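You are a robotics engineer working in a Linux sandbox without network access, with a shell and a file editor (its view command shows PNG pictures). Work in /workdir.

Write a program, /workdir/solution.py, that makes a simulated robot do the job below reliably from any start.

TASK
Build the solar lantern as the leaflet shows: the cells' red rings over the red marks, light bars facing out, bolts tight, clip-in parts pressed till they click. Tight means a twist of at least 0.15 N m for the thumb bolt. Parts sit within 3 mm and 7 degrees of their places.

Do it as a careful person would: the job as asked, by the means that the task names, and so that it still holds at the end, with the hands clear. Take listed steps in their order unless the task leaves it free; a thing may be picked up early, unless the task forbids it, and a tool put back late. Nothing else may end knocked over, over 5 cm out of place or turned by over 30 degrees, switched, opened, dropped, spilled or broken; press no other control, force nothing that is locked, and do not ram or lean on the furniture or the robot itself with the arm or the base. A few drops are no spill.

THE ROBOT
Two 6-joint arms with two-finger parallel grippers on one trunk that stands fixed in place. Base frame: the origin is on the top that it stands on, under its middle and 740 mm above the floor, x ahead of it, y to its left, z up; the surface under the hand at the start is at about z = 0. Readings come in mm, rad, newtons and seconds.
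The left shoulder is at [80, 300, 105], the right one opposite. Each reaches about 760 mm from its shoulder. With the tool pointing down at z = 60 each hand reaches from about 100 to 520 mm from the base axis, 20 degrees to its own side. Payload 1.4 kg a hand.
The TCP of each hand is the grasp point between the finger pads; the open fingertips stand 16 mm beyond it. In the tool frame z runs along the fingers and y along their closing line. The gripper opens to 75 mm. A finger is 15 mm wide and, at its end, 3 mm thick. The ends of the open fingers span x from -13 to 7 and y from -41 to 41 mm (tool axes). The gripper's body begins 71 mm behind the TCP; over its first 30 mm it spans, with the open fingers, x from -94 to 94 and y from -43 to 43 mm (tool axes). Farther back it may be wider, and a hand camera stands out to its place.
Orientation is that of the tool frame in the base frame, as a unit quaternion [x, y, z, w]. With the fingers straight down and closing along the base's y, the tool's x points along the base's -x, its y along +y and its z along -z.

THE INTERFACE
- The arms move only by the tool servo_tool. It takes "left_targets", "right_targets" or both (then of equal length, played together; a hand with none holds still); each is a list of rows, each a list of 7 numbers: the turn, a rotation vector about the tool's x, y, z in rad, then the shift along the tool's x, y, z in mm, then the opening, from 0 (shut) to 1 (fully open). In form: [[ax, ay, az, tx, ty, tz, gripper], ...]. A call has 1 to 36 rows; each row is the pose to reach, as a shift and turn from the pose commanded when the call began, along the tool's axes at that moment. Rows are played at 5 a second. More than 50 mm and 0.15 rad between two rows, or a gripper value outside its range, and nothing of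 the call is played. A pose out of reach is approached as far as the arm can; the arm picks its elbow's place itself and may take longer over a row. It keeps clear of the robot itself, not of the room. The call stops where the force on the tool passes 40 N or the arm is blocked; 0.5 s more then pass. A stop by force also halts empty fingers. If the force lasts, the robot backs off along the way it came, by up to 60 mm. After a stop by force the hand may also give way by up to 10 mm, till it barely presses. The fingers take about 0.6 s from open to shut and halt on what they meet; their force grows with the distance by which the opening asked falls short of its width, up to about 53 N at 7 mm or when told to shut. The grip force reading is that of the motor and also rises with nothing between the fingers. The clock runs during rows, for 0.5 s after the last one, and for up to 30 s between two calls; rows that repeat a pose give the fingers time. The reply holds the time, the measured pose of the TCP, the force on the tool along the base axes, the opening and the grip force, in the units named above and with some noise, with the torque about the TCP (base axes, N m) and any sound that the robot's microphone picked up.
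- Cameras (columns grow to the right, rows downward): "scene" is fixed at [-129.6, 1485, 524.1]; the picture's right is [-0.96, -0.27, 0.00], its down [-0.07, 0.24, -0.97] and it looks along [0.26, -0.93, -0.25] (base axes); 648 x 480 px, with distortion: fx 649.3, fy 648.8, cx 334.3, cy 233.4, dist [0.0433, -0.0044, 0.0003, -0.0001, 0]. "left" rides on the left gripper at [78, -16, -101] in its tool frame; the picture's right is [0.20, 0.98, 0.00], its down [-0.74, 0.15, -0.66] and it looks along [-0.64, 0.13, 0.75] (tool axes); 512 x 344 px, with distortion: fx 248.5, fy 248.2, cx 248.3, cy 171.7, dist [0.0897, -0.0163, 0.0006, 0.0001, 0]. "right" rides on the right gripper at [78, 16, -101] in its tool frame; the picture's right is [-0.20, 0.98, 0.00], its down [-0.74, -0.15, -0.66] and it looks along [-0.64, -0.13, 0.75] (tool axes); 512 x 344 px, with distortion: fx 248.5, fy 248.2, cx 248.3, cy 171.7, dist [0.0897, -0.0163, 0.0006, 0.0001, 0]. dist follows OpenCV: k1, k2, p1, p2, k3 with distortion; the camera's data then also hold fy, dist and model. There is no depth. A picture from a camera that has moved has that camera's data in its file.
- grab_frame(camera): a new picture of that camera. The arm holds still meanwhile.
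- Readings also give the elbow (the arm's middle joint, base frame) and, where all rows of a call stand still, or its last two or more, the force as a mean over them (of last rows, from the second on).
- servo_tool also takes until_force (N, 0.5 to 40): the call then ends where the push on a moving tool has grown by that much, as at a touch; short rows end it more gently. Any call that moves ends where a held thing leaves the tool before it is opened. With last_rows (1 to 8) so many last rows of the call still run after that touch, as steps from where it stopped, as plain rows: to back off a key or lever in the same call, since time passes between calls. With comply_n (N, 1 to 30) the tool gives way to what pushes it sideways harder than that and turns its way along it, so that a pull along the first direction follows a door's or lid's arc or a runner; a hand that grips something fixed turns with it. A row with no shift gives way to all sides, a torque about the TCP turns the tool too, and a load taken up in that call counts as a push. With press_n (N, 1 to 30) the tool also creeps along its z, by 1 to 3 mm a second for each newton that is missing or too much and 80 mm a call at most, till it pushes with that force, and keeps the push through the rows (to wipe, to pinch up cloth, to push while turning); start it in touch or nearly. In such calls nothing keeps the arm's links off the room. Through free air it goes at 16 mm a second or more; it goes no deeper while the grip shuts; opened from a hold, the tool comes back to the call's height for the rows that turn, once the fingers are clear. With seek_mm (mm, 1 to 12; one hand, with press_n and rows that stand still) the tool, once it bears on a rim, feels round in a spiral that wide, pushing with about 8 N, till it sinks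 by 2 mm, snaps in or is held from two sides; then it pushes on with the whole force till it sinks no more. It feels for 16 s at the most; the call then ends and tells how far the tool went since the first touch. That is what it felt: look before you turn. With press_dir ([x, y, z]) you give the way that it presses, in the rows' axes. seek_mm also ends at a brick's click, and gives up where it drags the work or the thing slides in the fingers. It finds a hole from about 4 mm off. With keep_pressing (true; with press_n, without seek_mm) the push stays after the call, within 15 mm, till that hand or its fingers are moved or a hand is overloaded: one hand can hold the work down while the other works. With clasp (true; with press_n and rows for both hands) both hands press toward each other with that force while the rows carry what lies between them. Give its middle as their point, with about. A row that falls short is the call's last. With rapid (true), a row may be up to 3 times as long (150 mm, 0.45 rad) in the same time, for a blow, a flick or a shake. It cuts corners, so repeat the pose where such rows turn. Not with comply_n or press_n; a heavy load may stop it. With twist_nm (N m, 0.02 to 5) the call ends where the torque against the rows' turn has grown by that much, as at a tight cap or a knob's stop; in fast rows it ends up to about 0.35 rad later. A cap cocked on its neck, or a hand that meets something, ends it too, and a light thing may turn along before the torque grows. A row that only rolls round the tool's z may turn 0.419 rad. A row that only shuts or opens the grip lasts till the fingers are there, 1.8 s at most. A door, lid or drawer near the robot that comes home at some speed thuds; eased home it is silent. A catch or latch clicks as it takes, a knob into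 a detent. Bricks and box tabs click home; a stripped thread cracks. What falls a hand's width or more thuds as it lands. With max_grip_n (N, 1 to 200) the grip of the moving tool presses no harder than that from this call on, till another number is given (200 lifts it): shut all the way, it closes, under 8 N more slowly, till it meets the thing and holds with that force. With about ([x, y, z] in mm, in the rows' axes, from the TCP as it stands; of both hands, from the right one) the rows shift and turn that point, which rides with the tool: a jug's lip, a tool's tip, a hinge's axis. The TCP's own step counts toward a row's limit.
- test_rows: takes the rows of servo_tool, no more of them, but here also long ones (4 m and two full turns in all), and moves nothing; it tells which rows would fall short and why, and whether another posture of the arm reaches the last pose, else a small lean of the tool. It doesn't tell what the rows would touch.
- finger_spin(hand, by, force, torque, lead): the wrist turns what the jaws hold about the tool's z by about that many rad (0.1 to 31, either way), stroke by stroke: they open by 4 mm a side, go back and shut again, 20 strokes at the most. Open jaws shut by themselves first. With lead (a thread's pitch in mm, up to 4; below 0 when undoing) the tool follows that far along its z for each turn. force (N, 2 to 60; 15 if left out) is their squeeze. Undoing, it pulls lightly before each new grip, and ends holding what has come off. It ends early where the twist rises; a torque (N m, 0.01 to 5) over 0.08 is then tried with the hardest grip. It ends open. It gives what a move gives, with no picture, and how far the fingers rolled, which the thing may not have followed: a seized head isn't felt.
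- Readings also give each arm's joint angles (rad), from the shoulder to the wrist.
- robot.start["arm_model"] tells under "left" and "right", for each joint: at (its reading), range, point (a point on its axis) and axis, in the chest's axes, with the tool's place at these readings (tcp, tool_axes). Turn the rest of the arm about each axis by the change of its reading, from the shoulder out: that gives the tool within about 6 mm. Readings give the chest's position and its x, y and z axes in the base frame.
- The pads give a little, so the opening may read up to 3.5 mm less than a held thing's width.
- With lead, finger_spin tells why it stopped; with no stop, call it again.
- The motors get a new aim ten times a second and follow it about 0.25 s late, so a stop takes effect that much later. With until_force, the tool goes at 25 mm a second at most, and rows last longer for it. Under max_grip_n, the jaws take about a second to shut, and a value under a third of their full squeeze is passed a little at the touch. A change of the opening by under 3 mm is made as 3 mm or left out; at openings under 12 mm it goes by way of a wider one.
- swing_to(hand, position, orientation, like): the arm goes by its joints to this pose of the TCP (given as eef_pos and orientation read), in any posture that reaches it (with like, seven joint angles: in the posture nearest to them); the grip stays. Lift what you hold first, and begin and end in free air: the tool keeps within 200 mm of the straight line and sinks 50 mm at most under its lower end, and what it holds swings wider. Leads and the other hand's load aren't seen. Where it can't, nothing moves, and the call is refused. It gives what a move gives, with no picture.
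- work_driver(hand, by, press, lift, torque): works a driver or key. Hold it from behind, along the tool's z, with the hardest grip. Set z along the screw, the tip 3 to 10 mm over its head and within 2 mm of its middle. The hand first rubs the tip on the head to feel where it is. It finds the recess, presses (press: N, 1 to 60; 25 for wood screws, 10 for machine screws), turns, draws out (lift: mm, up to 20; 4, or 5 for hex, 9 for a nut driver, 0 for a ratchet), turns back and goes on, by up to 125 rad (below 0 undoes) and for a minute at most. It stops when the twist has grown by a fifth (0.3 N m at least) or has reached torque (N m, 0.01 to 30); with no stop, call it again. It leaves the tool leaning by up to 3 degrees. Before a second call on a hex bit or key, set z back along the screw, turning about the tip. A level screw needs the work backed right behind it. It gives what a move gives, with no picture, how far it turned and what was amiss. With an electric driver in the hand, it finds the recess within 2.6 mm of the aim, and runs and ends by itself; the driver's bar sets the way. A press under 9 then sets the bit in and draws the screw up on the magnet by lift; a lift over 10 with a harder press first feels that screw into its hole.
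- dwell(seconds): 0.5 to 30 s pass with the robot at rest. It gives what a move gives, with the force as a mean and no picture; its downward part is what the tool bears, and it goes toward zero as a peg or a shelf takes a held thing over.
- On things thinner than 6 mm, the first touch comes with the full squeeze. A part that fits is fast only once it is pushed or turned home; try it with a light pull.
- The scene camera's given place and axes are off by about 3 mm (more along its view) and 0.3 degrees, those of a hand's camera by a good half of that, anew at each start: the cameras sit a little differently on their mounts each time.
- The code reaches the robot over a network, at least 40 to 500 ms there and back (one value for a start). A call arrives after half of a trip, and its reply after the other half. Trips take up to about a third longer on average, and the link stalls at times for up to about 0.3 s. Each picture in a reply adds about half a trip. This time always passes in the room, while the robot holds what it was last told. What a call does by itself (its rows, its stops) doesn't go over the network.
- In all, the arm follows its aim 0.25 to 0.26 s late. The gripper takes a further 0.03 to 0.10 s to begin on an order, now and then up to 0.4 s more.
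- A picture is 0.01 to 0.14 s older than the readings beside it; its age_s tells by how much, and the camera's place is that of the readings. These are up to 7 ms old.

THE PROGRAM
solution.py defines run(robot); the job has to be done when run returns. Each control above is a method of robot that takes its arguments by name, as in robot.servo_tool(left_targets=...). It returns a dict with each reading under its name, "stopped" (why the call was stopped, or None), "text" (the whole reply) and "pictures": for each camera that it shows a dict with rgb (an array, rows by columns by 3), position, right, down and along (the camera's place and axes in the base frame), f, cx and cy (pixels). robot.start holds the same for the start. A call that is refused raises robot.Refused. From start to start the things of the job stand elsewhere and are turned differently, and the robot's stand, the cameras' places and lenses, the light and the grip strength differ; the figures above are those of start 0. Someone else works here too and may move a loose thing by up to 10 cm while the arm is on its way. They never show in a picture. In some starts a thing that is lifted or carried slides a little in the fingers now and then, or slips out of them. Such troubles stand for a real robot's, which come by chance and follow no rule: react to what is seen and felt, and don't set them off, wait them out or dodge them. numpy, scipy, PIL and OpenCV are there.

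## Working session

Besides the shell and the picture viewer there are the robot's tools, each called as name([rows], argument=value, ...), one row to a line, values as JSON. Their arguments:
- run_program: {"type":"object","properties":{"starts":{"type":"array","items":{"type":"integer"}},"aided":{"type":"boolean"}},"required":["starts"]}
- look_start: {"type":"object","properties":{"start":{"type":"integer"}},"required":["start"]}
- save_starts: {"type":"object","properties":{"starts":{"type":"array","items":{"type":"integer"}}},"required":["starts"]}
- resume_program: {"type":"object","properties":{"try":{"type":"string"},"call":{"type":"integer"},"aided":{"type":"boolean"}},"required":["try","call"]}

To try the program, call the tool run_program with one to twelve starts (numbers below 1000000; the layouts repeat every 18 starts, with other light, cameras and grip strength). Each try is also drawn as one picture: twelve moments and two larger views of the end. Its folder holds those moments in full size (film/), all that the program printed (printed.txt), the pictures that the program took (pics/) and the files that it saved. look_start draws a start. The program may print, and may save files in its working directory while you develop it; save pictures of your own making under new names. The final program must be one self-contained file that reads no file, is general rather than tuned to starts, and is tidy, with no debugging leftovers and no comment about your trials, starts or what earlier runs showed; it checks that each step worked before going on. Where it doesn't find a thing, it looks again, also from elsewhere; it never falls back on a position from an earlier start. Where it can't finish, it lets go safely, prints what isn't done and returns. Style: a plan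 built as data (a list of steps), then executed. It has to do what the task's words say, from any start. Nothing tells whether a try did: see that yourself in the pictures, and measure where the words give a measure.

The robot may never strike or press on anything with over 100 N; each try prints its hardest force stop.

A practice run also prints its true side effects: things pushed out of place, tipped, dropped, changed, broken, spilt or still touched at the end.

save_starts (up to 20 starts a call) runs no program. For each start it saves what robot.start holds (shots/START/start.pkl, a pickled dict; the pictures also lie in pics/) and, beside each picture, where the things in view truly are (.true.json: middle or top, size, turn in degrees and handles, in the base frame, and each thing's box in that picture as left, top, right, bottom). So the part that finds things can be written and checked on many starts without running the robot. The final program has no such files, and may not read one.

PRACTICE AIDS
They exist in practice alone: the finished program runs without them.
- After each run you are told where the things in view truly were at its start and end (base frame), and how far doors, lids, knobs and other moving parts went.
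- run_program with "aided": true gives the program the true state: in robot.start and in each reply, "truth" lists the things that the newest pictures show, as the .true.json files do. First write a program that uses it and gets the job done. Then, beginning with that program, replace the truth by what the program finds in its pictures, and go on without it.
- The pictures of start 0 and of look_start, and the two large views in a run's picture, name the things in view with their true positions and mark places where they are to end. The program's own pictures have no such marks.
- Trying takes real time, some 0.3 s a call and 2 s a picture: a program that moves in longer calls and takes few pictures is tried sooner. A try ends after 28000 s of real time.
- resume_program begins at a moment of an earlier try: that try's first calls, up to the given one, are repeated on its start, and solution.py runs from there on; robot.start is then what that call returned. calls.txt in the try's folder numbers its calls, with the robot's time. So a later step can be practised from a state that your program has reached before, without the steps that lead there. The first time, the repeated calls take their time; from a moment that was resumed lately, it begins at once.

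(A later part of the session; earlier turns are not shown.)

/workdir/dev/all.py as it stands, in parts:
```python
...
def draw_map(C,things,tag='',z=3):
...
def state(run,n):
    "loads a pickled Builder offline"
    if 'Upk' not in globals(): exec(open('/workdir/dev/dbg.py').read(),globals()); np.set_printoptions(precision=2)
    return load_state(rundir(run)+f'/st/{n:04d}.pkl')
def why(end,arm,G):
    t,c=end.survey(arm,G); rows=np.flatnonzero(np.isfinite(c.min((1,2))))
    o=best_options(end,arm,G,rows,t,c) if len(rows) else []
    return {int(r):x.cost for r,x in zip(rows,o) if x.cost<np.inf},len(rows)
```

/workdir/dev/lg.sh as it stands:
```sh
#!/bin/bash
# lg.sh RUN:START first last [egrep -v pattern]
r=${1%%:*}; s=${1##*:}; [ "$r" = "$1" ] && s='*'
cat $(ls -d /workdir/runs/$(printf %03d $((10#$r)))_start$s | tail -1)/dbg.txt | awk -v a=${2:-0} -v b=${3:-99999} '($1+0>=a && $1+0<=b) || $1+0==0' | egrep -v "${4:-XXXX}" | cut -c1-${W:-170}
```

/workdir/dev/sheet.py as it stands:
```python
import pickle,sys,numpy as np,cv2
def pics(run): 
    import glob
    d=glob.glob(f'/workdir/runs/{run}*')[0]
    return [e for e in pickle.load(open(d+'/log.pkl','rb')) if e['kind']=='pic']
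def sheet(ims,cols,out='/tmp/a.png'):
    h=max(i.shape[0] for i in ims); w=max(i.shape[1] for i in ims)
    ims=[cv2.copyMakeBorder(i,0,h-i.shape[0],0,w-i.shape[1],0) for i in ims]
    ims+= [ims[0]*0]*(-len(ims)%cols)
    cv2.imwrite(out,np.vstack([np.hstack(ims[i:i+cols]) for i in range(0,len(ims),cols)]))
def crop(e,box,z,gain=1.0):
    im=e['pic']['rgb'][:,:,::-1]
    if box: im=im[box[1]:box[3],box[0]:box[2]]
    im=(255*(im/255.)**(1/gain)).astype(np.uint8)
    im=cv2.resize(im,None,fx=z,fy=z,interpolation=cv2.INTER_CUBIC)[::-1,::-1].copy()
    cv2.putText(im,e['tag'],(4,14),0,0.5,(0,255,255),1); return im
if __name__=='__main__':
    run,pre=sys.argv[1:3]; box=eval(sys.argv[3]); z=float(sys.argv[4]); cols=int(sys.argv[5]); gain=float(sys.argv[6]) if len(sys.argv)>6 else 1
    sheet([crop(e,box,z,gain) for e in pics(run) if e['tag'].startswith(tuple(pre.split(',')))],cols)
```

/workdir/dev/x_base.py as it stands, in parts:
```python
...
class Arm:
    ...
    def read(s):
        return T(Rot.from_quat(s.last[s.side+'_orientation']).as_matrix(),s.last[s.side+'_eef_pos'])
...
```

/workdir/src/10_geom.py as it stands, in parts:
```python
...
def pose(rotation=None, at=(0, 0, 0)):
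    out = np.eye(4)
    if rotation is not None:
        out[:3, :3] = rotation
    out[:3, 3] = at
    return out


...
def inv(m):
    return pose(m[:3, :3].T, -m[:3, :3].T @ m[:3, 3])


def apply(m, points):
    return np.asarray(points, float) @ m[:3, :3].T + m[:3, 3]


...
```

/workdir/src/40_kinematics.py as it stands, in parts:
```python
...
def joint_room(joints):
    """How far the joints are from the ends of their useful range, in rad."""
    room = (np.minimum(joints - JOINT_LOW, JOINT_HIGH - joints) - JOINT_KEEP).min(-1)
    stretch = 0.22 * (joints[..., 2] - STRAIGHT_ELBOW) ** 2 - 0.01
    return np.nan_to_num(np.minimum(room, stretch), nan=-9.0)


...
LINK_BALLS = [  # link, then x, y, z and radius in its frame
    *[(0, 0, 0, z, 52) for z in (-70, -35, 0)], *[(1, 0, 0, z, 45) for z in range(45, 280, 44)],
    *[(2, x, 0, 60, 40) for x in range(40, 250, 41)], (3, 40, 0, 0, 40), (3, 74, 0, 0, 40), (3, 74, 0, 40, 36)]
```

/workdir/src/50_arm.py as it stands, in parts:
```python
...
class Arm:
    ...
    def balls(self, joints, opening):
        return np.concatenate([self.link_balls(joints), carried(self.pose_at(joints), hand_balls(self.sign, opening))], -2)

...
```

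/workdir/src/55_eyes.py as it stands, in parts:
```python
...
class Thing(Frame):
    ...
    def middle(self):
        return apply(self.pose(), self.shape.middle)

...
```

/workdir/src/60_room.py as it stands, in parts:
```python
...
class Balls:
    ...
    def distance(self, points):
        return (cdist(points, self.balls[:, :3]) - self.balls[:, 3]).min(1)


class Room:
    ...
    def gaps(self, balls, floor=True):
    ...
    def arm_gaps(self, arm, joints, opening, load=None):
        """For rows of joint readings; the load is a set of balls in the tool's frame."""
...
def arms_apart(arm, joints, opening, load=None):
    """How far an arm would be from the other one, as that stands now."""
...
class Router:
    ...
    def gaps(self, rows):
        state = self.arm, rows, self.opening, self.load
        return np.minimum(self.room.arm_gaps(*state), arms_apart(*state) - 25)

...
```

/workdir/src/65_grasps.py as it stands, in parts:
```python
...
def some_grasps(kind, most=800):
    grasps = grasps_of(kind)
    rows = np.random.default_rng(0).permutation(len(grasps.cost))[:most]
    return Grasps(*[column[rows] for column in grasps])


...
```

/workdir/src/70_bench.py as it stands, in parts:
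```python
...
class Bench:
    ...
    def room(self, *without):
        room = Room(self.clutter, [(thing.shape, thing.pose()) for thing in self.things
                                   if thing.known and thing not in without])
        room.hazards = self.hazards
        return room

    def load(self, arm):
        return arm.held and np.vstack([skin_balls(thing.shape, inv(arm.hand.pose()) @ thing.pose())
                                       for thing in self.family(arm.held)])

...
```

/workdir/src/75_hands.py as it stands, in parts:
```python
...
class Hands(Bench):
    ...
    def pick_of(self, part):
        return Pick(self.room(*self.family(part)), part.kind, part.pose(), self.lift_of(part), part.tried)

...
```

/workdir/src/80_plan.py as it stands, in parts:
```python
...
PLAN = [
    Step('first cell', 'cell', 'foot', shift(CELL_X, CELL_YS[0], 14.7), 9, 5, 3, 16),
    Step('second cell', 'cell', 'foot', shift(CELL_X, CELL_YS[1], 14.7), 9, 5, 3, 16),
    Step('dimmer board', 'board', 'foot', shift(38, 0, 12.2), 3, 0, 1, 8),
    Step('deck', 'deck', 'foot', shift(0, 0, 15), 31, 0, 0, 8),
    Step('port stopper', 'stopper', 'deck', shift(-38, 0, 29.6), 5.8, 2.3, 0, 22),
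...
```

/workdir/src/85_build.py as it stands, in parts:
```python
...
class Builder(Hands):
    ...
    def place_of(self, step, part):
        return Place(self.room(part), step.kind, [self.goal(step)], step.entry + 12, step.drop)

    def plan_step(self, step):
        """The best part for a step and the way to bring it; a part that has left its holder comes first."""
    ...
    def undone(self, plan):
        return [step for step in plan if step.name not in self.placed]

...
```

```bash
cd /workdir; W=200 dev/lg.sh 26:14 776 2000 | uniq -c | head -40; W=200 dev/lg.sh 26:17 | awk '/before port stopper/{p=1} /before dimmer knob/{p=0} p' | cut -c1-190 | head -60
```

```text
      1 776 SETBACK the fingers did not get hold of the panel
      1 776 STATE before solar panel t=1958 cpu=284
      1 776 LOCATE panel [239.4 -69.8 136.3] no truth
      6 797 NO TRAVEL left
      1 797 no view left
      6 803 NO TRAVEL left
      1 803 no view left
      6 810 NO TRAVEL left
      1 810 no view left
      6 815 NO TRAVEL left
      1 815 no view left
      6 820 NO TRAVEL left
      1 820 no view left
      6 823 NO TRAVEL left
      1 823 no view left
      6 828 NO TRAVEL left
      1 828 no view left
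      1 832 LOCATE panel [239.4 -69.8 136.3] no truth
      6 859 NO TRAVEL left
      1 859 no view left
      6 862 NO TRAVEL left
      1 862 no view left
      2 865 NO TRAVEL right
      6 868 NO TRAVEL left
      1 868 no view left
      6 875 NO TRAVEL left
      1 875 no view left
      6 878 NO TRAVEL left
      1 878 no view left
      1 892 TROUBLE the panel is not to be found
      1 894 STATE end t=2867 cpu=910
178 STATE before port stopper t=790 cpu=143
178 relay stopper True
178 NO RELAY
178 giving left c9.0 w20 | lean 36 x0 o38 c2.2 | -
178 take stopper left c9.0 w20 | lean 36 x0 o38 c2.2 | - true [146.0, -88.0, 6.0] yaw 79.0 tilt 90 (belief [155.4 -88.1  5.8] 43) on foot [-58.3 -171.5  6. ]
181 see l stopper 0.56 [-2.2 -1.6 3. -1. -0.4 -0. ]
189 see l stopper 0.52 [-1.3 -0.1 0.7 -0. -0.8 -0.2]
189 held w 18.8 true [146.0, -88.0, 29.0] yaw 128.0 tilt 90 (belief [155.1 -89.2 29.1] -102) on foot [-58.3 -171.5  29. ]
189 hand over left 3 True
193 see l stopper 0.55
192 see r stopper 0.67 [-0.8 -1.3 -3.4 -0.1 0.4 -0.4]
193 take stopper right c15.4 w12 | lean 90 x0 o30 c5.3 | lean 24 x0 o15 c6.9 true [417.0, 114.0, 174.0] yaw -178.0 tilt 87 (belief [430.3 110.2 174.5] -9) on foot [267.1 -80. 174. ]
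195 see r stopper 0.73 [1.5 1.  0.2 -0.9 0.6 0.1]
204 SETBACK the fingers did not get hold of the stopper
204 STATE before port stopper t=841 cpu=154
204 put aside left stopper
204 lay down left c6.0 w20 | - | lean 35 x0 o26 c6.0 [462.6 271.7 17.4]
206 see l stopper 0.51
212 see l stopper 0.58 [-0.4 -1.4 0.1 0.2 -0.2 -0. ]
212 relay stopper True
212 NO RELAY
212 giving left c8.9 w20 | lean 36 x0 o38 c2.2 | -
212 take stopper left c8.9 w20 | lean 36 x0 o38 c2.2 | - true [450.0, 278.0, 6.0] yaw -149.0 tilt 90 (belief [466.4 274.  5.8] 28) on foot [356.6 61.3  6. ]
214 see l stopper 0.56
220 see l stopper 0.54
220 held w 18.6 true [451.0, 278.0, 29.0] yaw 127.0 tilt 90 (belief [467.1 275.3 29.9] 35) on foot [357.6 60.9 29. ]
220 hand over left 3 True
225 see l stopper 0.53
224 see r stopper 0.73 [0.1 -0.7 -2.2 -0.3 0.2 -0.3]
225 take stopper right c13.6 w12 | lean 91 x0 o30 c3.5 | lean 24 x0 o15 c6.9 no truth
228 see r stopper 0.78
237 SETBACK the fingers did not get hold of the stopper
237 STATE before port stopper t=915 cpu=166
237 put aside left stopper
237 lay down left c2.5 w20 | - | lean 36 x4 o32 c2.5 [461.4 209.9 20.8]
239 see l stopper 0.56
245 see l stopper 0.54 [-0.2 -2. -0.3 2.7 -0.2 0. ]
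245 relay stopper True
245 NO RELAY
245 giving left c9.0 w20 | lean 36 x0 o38 c2.2 | -
245 take stopper left c9.0 w20 | lean 36 x0 o38 c2.2 | - true [452.0, 214.0, 6.0] yaw 180.0 tilt 90 (belief [466.9 210.5  5.8] 5) on foot [335.6  0.8  6. ]
247 see l stopper 0.52 [0.1 1.8 0.4 -0.6 -0.2 0. ]
256 see l stopper 0.53 [-1.1 0.1 0.1 -0.1 -0.3 0. ]
256 held w 18.6 true [452.0, 214.0, 28.0] yaw 60.0 tilt 90 (belief [466.7 210.1 28.7] -71) on foot [335.6  0.8 28. ]
256 hand over left 3 True
261 see l stopper 0.56 [0.4 -0.1 0.8 0.1 -2.2 0. ]
260 see r stopper 0.73 [-0.2 -0.8 -2.4 -0.3 0.4 -0.5]
261 take stopper right c14.0 w12 | lean 90 x0 o30 c3.9 | lean 24 x0 o15 c6.9 true [418.0, 114.0, 176.0] yaw -175.0 tilt 88 (belief [430.5 110. 176.7] -9) on foot [268. -80.4 176. ]
264 see r stopper 0.83
273 SETBACK the fingers did not get hold of the stopper
273 STATE before port stopper t=989 cpu=182
273 put aside left stopper
273 lay down left c2.5 w20 | - | lean 34 x4 o32 c2.5 [461.9 271.1 21.1]
275 see l stopper 0.52
281 see l stopper 0.56 [0.1 -1.3 -0.7 0.1 -0.2 0. ]
281 relay stopper True
281 NO RELAY
281 giving left c9.0 w20 | lean 36 x0 o38 c2.2 | -
281 take stopper left c9.0 w20 | lean 36 x0 o38 c2.2 | - true [450.0, 276.0, 6.0] yaw -149.0 tilt 90 (belief [465.5 273.4  5.8] 32) on foot [355.9 59.4  6. ]
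283 see l stopper 0.56
```

```bash
cd /workdir; W=200 dev/lg.sh 26:17 283 380 | cut -c1-200 | head -30; python3 - <<'E'
import pickle,numpy as np
np.set_printoptions(precision=1,suppress=True)
L=pickle.load(open('/workdir/runs/026_start17/log.pkl','rb'))
for n,name,kw,r in L:
    if (195<n<=204 or 228<n<=237 or 264<n<=273) and name!='grab_frame': print(n,r.get('right_eef_pos'),r.get('right_gripper_width'),r.get('left_eef_pos'),r.get('left_gripper_width'))
L=pickle.load(open('/workdir/runs/026_start14/log.pkl','rb'))
for n,name,kw,r in L:
    if 776<n<=800: print(n,name,[k for k in kw if 'targ' in k],r.get('left_eef_pos'),r.get('stopped'))
E
cat > /tmp/r4.py <<'E'
exec(open('/workdir/dev/all.py').read())
b=state('26:14',894); arm=b.arms[0]; room=b.room()
print(arm.joints,joint_room(arm.joints),arm.hand.pose()[:3,3],room.arm_gaps(arm,arm.joints[None],arm.opening),arms_apart(arm,arm.joints[None],arm.opening))
E
python3 /tmp/r4.py
```

```text
283 see l stopper 0.56
291 see l stopper 0.57 [-1.4 0.1 0.4 0. -0.4 0.1]
291 held w 18.8 true [450.0, 274.0, 27.0] yaw 119.0 tilt 90 (belief [466.1 272.  27.3] 2) on foot [355.2 57.5 27. ]
291 hand over left 4 True
296 see l stopper 0.63 [0.2 0.1 0.6 -0. -1.5 0.1]
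295 see r stopper 0.69 [-0.7 -0.2 -1.6 -0.2 0.2 -0.4]
296 take stopper right c13.5 w12 | lean 90 x0 o30 c3.4 | lean 24 x0 o15 c6.9 true [416.0, 113.0, 175.0] yaw -173.0 tilt 88 (belief [429.4 109.8 175.1] -7) on foot [265.8 -80.6 175. ]
299 see r stopper 0.72
311 see r stopper 0.58 [0.3 2.  2.  2.2 -0.3 -0. ]
311 held w 10.8 true [415.0, 115.0, 175.0] yaw -176.0 tilt 88 (belief [431.1 109.9 176.7] -7) on foot [265.6 -78.4 175. ]
315 see r foot 0.43 [0.7 1.3 0.3 0. -0. -0.1]; deck 0.57; stopper 0.46
314 see l foot 0.68 [-1.1 -0.6 1.1 -0.2 0.3 0.3]; deck 0.74 [0.8 0.5 0.1 0.1 0.3 -0.1]; stopper 0.65 [-0.5 -1.2 1. -1.2 0.6 -0.1]
318 see r foot 0.52 [1.9 -0.5 0.1 -0. -0. -0.5]; deck 0.56; stopper 0.36
317 see l foot 0.72 [-1.2 0.5 -0.1 -0.1 0.1 0.4]; deck 0.73; stopper 0.63 [-0.3 0.9 -0.1 -1.4 -0. -0.1]
318 insert doubt 0.41
320 peck [-1.6 4.2] -> [-1.4 5.6 6.3 0.2 0.1 0.2] lowest -0.20
321 felt [0.  0.1 -0.1 0.  0.  0. ]
324 peck [0. 0.] -> [-0.1 -0.3 1.7 0.1 0.2 0.2] lowest 4.05
324 release [-0.1 -0.3 1.7 0.1 0.2 0.2]
325 # heard: snap
326 push 22 [-1.4 -0.7 -1.3]
329 clicked
329 STATE before dimmer knob t=1094 cpu=201
329 take knob left c4.7 w15 | lean 6 x0 o33 c1.1 | lean 6 x0 o27 c0.9 true [258.0, -66.0, 8.0] yaw -113.0 tilt 0 (belief [268.6 -67.4  7.5] 15) on foot [54.1 -191.1  8. ]
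332 see l knob 0.67 [-0.3 -0.3 0. -0. -0. -4.7]
340 see l knob 0.73 [0.8 -0.2 -0.6 -0.2 0.1 -0. ]
340 held w 14.6 true [258.0, -65.0, 28.0] yaw -113.0 tilt 0 (belief [270.2 -66.  27.3] 11) on foot [54.5 -190.2  28. ]
344 see l foot 0.26; deck 0.74 [0.3 -1.6 0.8 0.  0.1 0.1]; knob 0.71
343 see r foot 0.66 [0.  1.3 0.8 0.1 0. -0.2]; deck 0.74
347 see l foot 0.28; deck 0.73; knob 0.72
196 [403.4, 76.9, 181.1] 30.0 [421.1, 124.1, 175.4] 18.6
197 [407.7, 86.1, 179.8] 30.0 [422.0, 128.0, 174.9] 18.6
198 [408.5, 88.0, 180.5] 29.8 [422.8, 129.7, 174.8] 18.6
199 [407.4, 88.9, 180.0] 30.0 [421.9, 130.9, 174.2] 18.6
200 [409.0, 91.6, 178.9] 30.0 [422.8, 133.2, 174.3] 18.6
201 [409.2, 92.7, 179.6] 29.8 [423.1, 134.1, 174.2] 18.6
202 [408.1, 96.4, 181.1] 0.0 [420.8, 133.3, 173.6] 18.6
203 [406.6, 98.4, 181.2] 30.0 [419.2, 130.7, 174.4] 18.6
204 [404.2, 71.1, 179.1] 30.0 [418.6, 129.1, 174.8] 18.6
229 [406.1, 76.4, 183.9] 30.0 [420.8, 122.7, 177.8] 18.6
230 [407.6, 84.0, 181.8] 30.0 [422.0, 125.7, 177.2] 18.6
231 [407.4, 86.0, 181.6] 29.8 [422.0, 127.5, 176.9] 18.6
232 [407.7, 86.4, 181.5] 29.8 [422.0, 128.2, 177.0] 18.6
233 [408.5, 88.1, 181.2] 30.0 [422.9, 129.5, 176.7] 18.6
234 [408.5, 90.4, 181.1] 29.8 [423.1, 131.7, 176.4] 18.6
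235 [407.9, 93.5, 185.2] 0.0 [420.4, 132.0, 175.3] 18.6
236 [408.2, 92.8, 185.1] 30.0 [417.7, 127.0, 176.4] 18.6
237 [405.5, 71.0, 178.7] 30.0 [417.2, 125.8, 176.5] 18.6
265 [404.6, 76.6, 184.5] 30.0 [420.4, 122.3, 177.7] 18.6
266 [408.2, 84.3, 183.2] 30.0 [422.2, 126.2, 177.1] 18.6
267 [407.7, 86.2, 182.5] 29.8 [421.5, 127.8, 176.5] 18.6
268 [407.5, 87.0, 183.4] 29.8 [421.5, 128.6, 176.4] 18.6
269 [408.8, 88.5, 182.5] 29.8 [422.5, 130.2, 176.2] 18.6
270 [409.3, 91.6, 182.6] 29.8 [423.0, 132.7, 176.0] 18.6
271 [408.0, 95.1, 185.5] 0.0 [420.1, 132.6, 175.4] 18.6
272 [408.1, 94.1, 185.4] 30.0 [418.1, 127.3, 176.4] 18.6
273 [406.0, 69.7, 181.1] 30.0 [417.4, 125.8, 176.6] 18.6
777 servo_tool ['right_targets'] [244.5, -56.7, 173.7] None
778 grab_frame [] None None
779 servo_tool ['right_targets'] [244.7, -56.8, 173.9] None
780 grab_frame [] None None
781 servo_tool ['right_targets'] [245.1, -56.7, 174.4] None
782 grab_frame [] None None
783 servo_tool ['right_targets'] [245.4, -56.7, 174.6] None
784 grab_frame [] None None
785 servo_tool ['right_targets'] [245.8, -56.9, 175.1] None
786 grab_frame [] None None
787 servo_tool ['right_targets'] [245.8, -56.9, 175.2] None
788 grab_frame [] None None
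789 servo_tool ['left_targets'] [228.1, 192.5, 177.9] None
790 grab_frame [] None None
791 servo_tool ['right_targets'] [228.1, 192.8, 177.6] None
792 grab_frame [] None None
793 servo_tool ['right_targets'] [228.1, 192.8, 177.4] None
794 grab_frame [] None None
795 servo_tool ['left_targets'] [182.5, 353.1, 165.7] None
796 grab_frame [] None None
797 servo_tool ['right_targets'] [182.3, 353.3, 165.2] None
798 servo_tool ['right_targets'] [181.6, 353.8, 164.2] None
799 grab_frame [] None None
800 servo_tool ['right_targets'] [181.6, 353.9, 164.1] None
[-0.45 -0.35  1.82  1.31  1.6  -0.06] 0.19163767779067767 [247.66 389.08 198.21] [-35.49] [424.56]
```

```bash
cd /workdir; cat >> /tmp/r4.py <<'E'
B=arm.balls(arm.joints,arm.opening)
g=b.clutter.distance(B[:,:3])-B[:,3]; k=np.argmin(g); print('clutter',g[k],B[k],k,len(LINK_BALLS))
for t in b.things:
    if t.known:
        g=t.shape.distance(apply(inv(t.pose()),B[:,:3]))-B[:,3]
        if g.min()<10: print(t.kind,g.min(),t.pose()[:3,3])
im=draw_map(b.clutter,b.things,'end',4)
b=state('26:14',776); print(b.room().arm_gaps(b.arms[0],arm.joints[None],arm.opening))
cv2.imwrite('/tmp/a.png',np.hstack([im,draw_map(b.clutter,b.things,'776',4)]))
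E
python3 /tmp/r4.py
```

```text
[-0.45 -0.35  1.82  1.31  1.6  -0.06] 0.19163767779067767 [247.66 389.08 198.21] [-35.49] [424.56]
clutter -56.0 [ 63.64 299.52  37.97  52.  ] 0 18
[-35.15]
```

View /tmp/a.png

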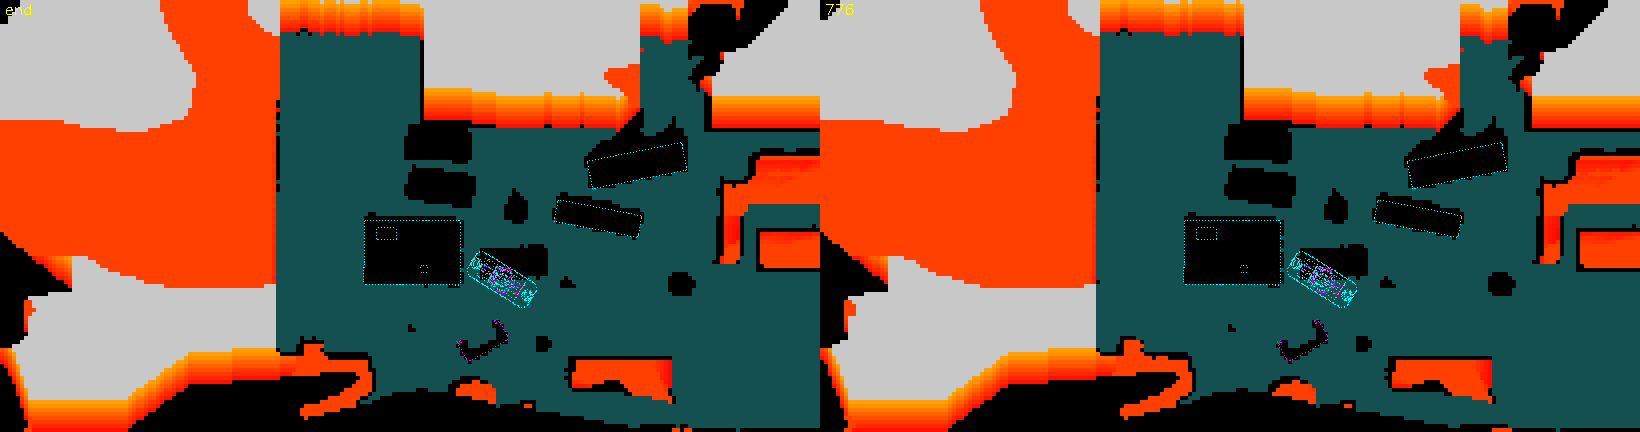

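```bash
cd /workdir; W=170 dev/lg.sh 26:11 | tail -22; cat /tmp/t6.py | head -60; for d in runs/02[46]_start*; do awk '/release/{p=1} /STATE/{p=0} p' $d/dbg.txt | awk '/bar 0/{m=$0; sub(/.*bar /,"",m); split(m,a," "); if(a[1]>b)b=a[1]} /misfit/{if(b)printf "%s%s,%s ", b, $3,$4; b=0}'; echo; done | grep -v '^$' | cut -c1-150
```

```text
526 hand over right 12 False
531 see r bar 0.58
530 see l bar 0.64 [-0.4 0.6 -1.8 -0.7 -0.2 -0.4]
531 NO HANDOVER
531 put aside right bar
531 lay down right c0.5 w12 | - | lean 20 x0 o24 c0.5 [460.3 -330.8  52.2]
533 see r bar 0.52
539 see r bar 0.33
539 take bar right c4.6 w12 | lean 24 x0 o30 c0.7 | lean 24 x7 o24 c1.6 true [496.0, -337.0, 2.0] yaw -95.0 tilt 90 (belief [461.8 -331.7  26. ] -90) on foot [-310.8 259.
541 see r bar 0.35
541 SETBACK the bar is not where it was
541 STATE before light bar 2 t=1551 cpu=247
541 LOCATE bar [461.8 -331.7  26. ] true [496.0, -337.0, 2.0] yaw -95.0 tilt 90 (belief [461.8 -331.7  26. ] -90) on foot [-310.8 259.9  2. ]
543 find bar True true [496.0, -337.0, 2.0] yaw -95.0 tilt 90 (belief [489.2 -330.5  1.6] -94) on foot [-310.8 259.9  2. ] [-0. -1. 0.]
545 find bar True true [496.0, -337.0, 2.0] yaw -95.0 tilt 90 (belief [489.2 -332.2  1.5] 86) on foot [-310.8 259.9  2. ] [-0. -1. 0.]
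545 relay bar True
545 NO RELAY
545 giving None
545 relay bar False
545 NO RELAY
545 TROUBLE no hand can bring the bar to its place
547 STATE end t=1598 cpu=273
exec(open('/workdir/dev/all.py').read())
for run,n in (('24:11',329),):
    b=state(run,n); step=b.undone(PLAN)[0]
    for a in b.arms:
        if a.held: print('held',a.held.kind)
    t=time.time(); part,move=b.plan_step(step); print(run,step.name,fmt(move),part.pose()[:3,3],part.pose()[2,:3],time.time()-t)
    move=b.plan_giving(part,step); print(' giving',fmt(move),time.time()-t)
    if not move: continue
    arm=move.arm; arm.held=part; arm.move=move; part.put(arm.hand,inv(move.hold),IN_SEAT)
    b.park=lambda a:0
    def travel(a,j,*x,**k): a.joints=j; a.linkage.set(j); print('  at',a.side,a.hand.pose()[:3,3],a.hand.pose()[:3,2]); return True
    b.travel=travel; b.view_of=lambda *a,**k:None; b.snap=lambda a:None; b.see_held=lambda *a:None
    def take(p,m):
        print('  take',fmt(m),m.pick.tool[:3,2],'route',Router(b.room(),m.arm,m.arm.joints_for(backed(m.pick.tool,m.back)),m.pick.opening).find(True) is not None); travel(m.arm,m.arm.joints_for(m.pick.tool)); print('  apart',arms_apart(m.arm,m.arm.joints[None],m.pick.opening)); m.arm.other.held=None; m.arm.held=p; m.arm.move=m; p.put(m.arm.hand,inv(m.hold),IN_SEAT)
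    b.take=take; o=arm.other; travel(o,b.rest_posture(o))
    print(' ->',fmt(b.pass_on(arm,step)),time.time()-t)
0.64[1.34,-0.25] 0.58[1.10,0.13] 0.66[1.70,-0.92] 0.64[0.52,0.76] 
0.69[1.74,-0.74] 0.52[0.62,-0.96] 0.69[0.31,-0.60] 0.41[0.54,7.19] 0.23[0.00,0.00] 
0.63[1.45,-0.42] 0.81[0.96,0.00] 0.81[0.41,-0.29] 0.72[1.08,0.01] 
0.62[1.60,-0.36] 0.75[0.85,-0.46] 0.66[0.20,0.47] 0.65[0.51,-0.65] 
0.76[0.17,-0.29] 0.61[1.44,-0.28] 0.60[0.56,-0.04] 0.73[0.83,-0.29] 
0.76[0.68,0.10] 0.72[0.16,-0.86] 0.78[0.20,-0.29] 0.75[0.81,-0.54] 
0.69[1.18,-0.55] 0.68[0.65,0.09] 0.58[0.35,-0.68] 0.63[1.47,0.06] 
0.68[1.12,-0.39] 0.67[1.17,-0.42] 0.75[0.61,-0.59] 0.66[0.34,-0.43] 
0.43[0.82,-6.09] 
0.62[0.39,0.93] 0.79[0.59,-0.36] 0.77[0.74,-0.24] 0.59[0.16,0.75] 
0.76[0.41,-0.62] 0.66[0.45,-2.22] 0.64[1.30,0.08] 0.76[0.96,-0.44] 
0.77[1.70,-1.08] 0.73[0.87,1.65] 0.62[1.47,-0.38] 0.70[0.51,-0.46] 
0.55[0.12,-0.48] 0.61[1.43,-0.36] 0.59[1.05,0.26] 0.72[1.30,-0.55] 
0.72[0.51,-0.63] 0.69[0.49,0.72] 0.62[0.91,-1.05] 0.76[0.60,-0.57] 
0.74[0.59,-2.05] 0.67[0.20,-0.42] 0.64[0.11,-0.86] 0.68[0.30,-0.74] 
0.70[0.95,-0.09] 0.69[0.81,-0.17] 0.57[0.09,-0.09] 0.64[1.15,-0.31] 
```

```bash
cd /workdir; W=170 dev/lg.sh 26:11 480 531| cut -c1-150 | tail -32;  cat > /tmp/r5.py <<'E'
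exec(open('/workdir/dev/all.py').read())
b=state('26:11',547); step=b.undone(PLAN)[0]; part,move=b.plan_step(step); print(step.name,part.pose(),move,b.foot.pose()[:3,3])
pick,place=b.pick_of(part),b.place_of(step,part)
for arm in b.arms:
    G=some_grasps('bar',5000); p,n=why(pick,arm,G); q,m=why(place,arm,G); print(arm.side,len(p),n,len(q),m)
    print(b.room().gaps(np.array([[[*part.middle()[:2],30,0]]])))
im=draw_map(b.clutter,b.things,'end',4); cv2.imwrite('/tmp/a.png',im)
E
python3 /tmp/r5.py
```

```text
480 peck [-0.3 -1.4] -> [-0.7 -0.7 31.6 0.3 0.8 -0.1] lowest 11.33
483 see r deck 0.86 [-1.1 -0.1 -0. -0. -0. -0.2]; core 0.78; bar 0.47
482 see l foot 0.00; deck 0.75; core 0.68; bar 0.51
485 peck [0.4 -0.1] -> [-0.4 1.9 31.8 0.2 0.4 0. ] lowest 11.33
488 peck [-1.4 -0.7] -> [-3.2 -0.8 33.8 0.5 1.6 -0.3] lowest 11.33
493 peck [0.5 -1.8] -> [-0.3 -0.2 20.7 0.2 0.7 0.5] lowest 11.33
496 peck [-0.5 0.2] -> [-1.5 -0.3 22.2 0.2 0.9 0.3] lowest 11.33
499 see r deck 0.85; core 0.82; bar 0.51
498 see l foot 0.33; deck 0.64; core 0.69; bar 0.56
501 peck [-0.9 -2.2] -> [0.3 1.5 21.5 0.2 0.6 -0.2] lowest 11.33
504 peck [0.9 -0.3] -> [-0.7 1.9 21.4 0.1 0.5 -0. ] lowest 11.33
508 peck [-2.1 0. ] -> [-0.6 1. 17.6 0.6 0.4 -0.2] lowest 11.33
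511 peck [-0.2 -2. ] -> [-0.9 0.2 18.1 0.2 1.3 0. ] lowest 11.33
514 see r deck 0.86 [1.3 -0.4 0.  0. -0.  0.4]; core 0.79; bar 0.52
513 see l foot 0.00; deck 0.64; core 0.64; bar 0.60
516 peck [-0.1 0.9] -> [-0.6 0.1 19.8 0.4 0.4 -0.1] lowest 11.33
519 peck [-2.1 -1.4] -> [-0.6 0.1 19.8 0.4 0.8 0.1] lowest 11.33
522 peck [1.2 -1. ] -> [-0.5 3. 21.  0.2 0.7 -0.2] lowest 11.33
525 peck [-2.  1.2] -> [-1.1 1.5 20.1 0.7 0.3 -0.2] lowest 11.33
526 SETBACK the bar does not go in
526 STATE before light bar 2 t=1515 cpu=236
526 hand over right 36 True
526 NO HANDOVER
526 hand over right 12 False
531 see r bar 0.58
530 see l bar 0.64 [-0.4 0.6 -1.8 -0.7 -0.2 -0.4]
531 NO HANDOVER
531 put aside right bar
531 lay down right c0.5 w12 | - | lean 20 x0 o24 c0.5 [460.3 -330.8  52.2]
light bar 2 [[   0.07   -0.     -1.    515.13]
 [   1.     -0.      0.07 -333.97]
 [  -0.     -1.      0.      1.49]
 [   0.      0.      0.      1.  ]] None [286.75  20.54   0.26]
left 0 276 609 624
[20.]
right 0 380 529 613
[20.]
```

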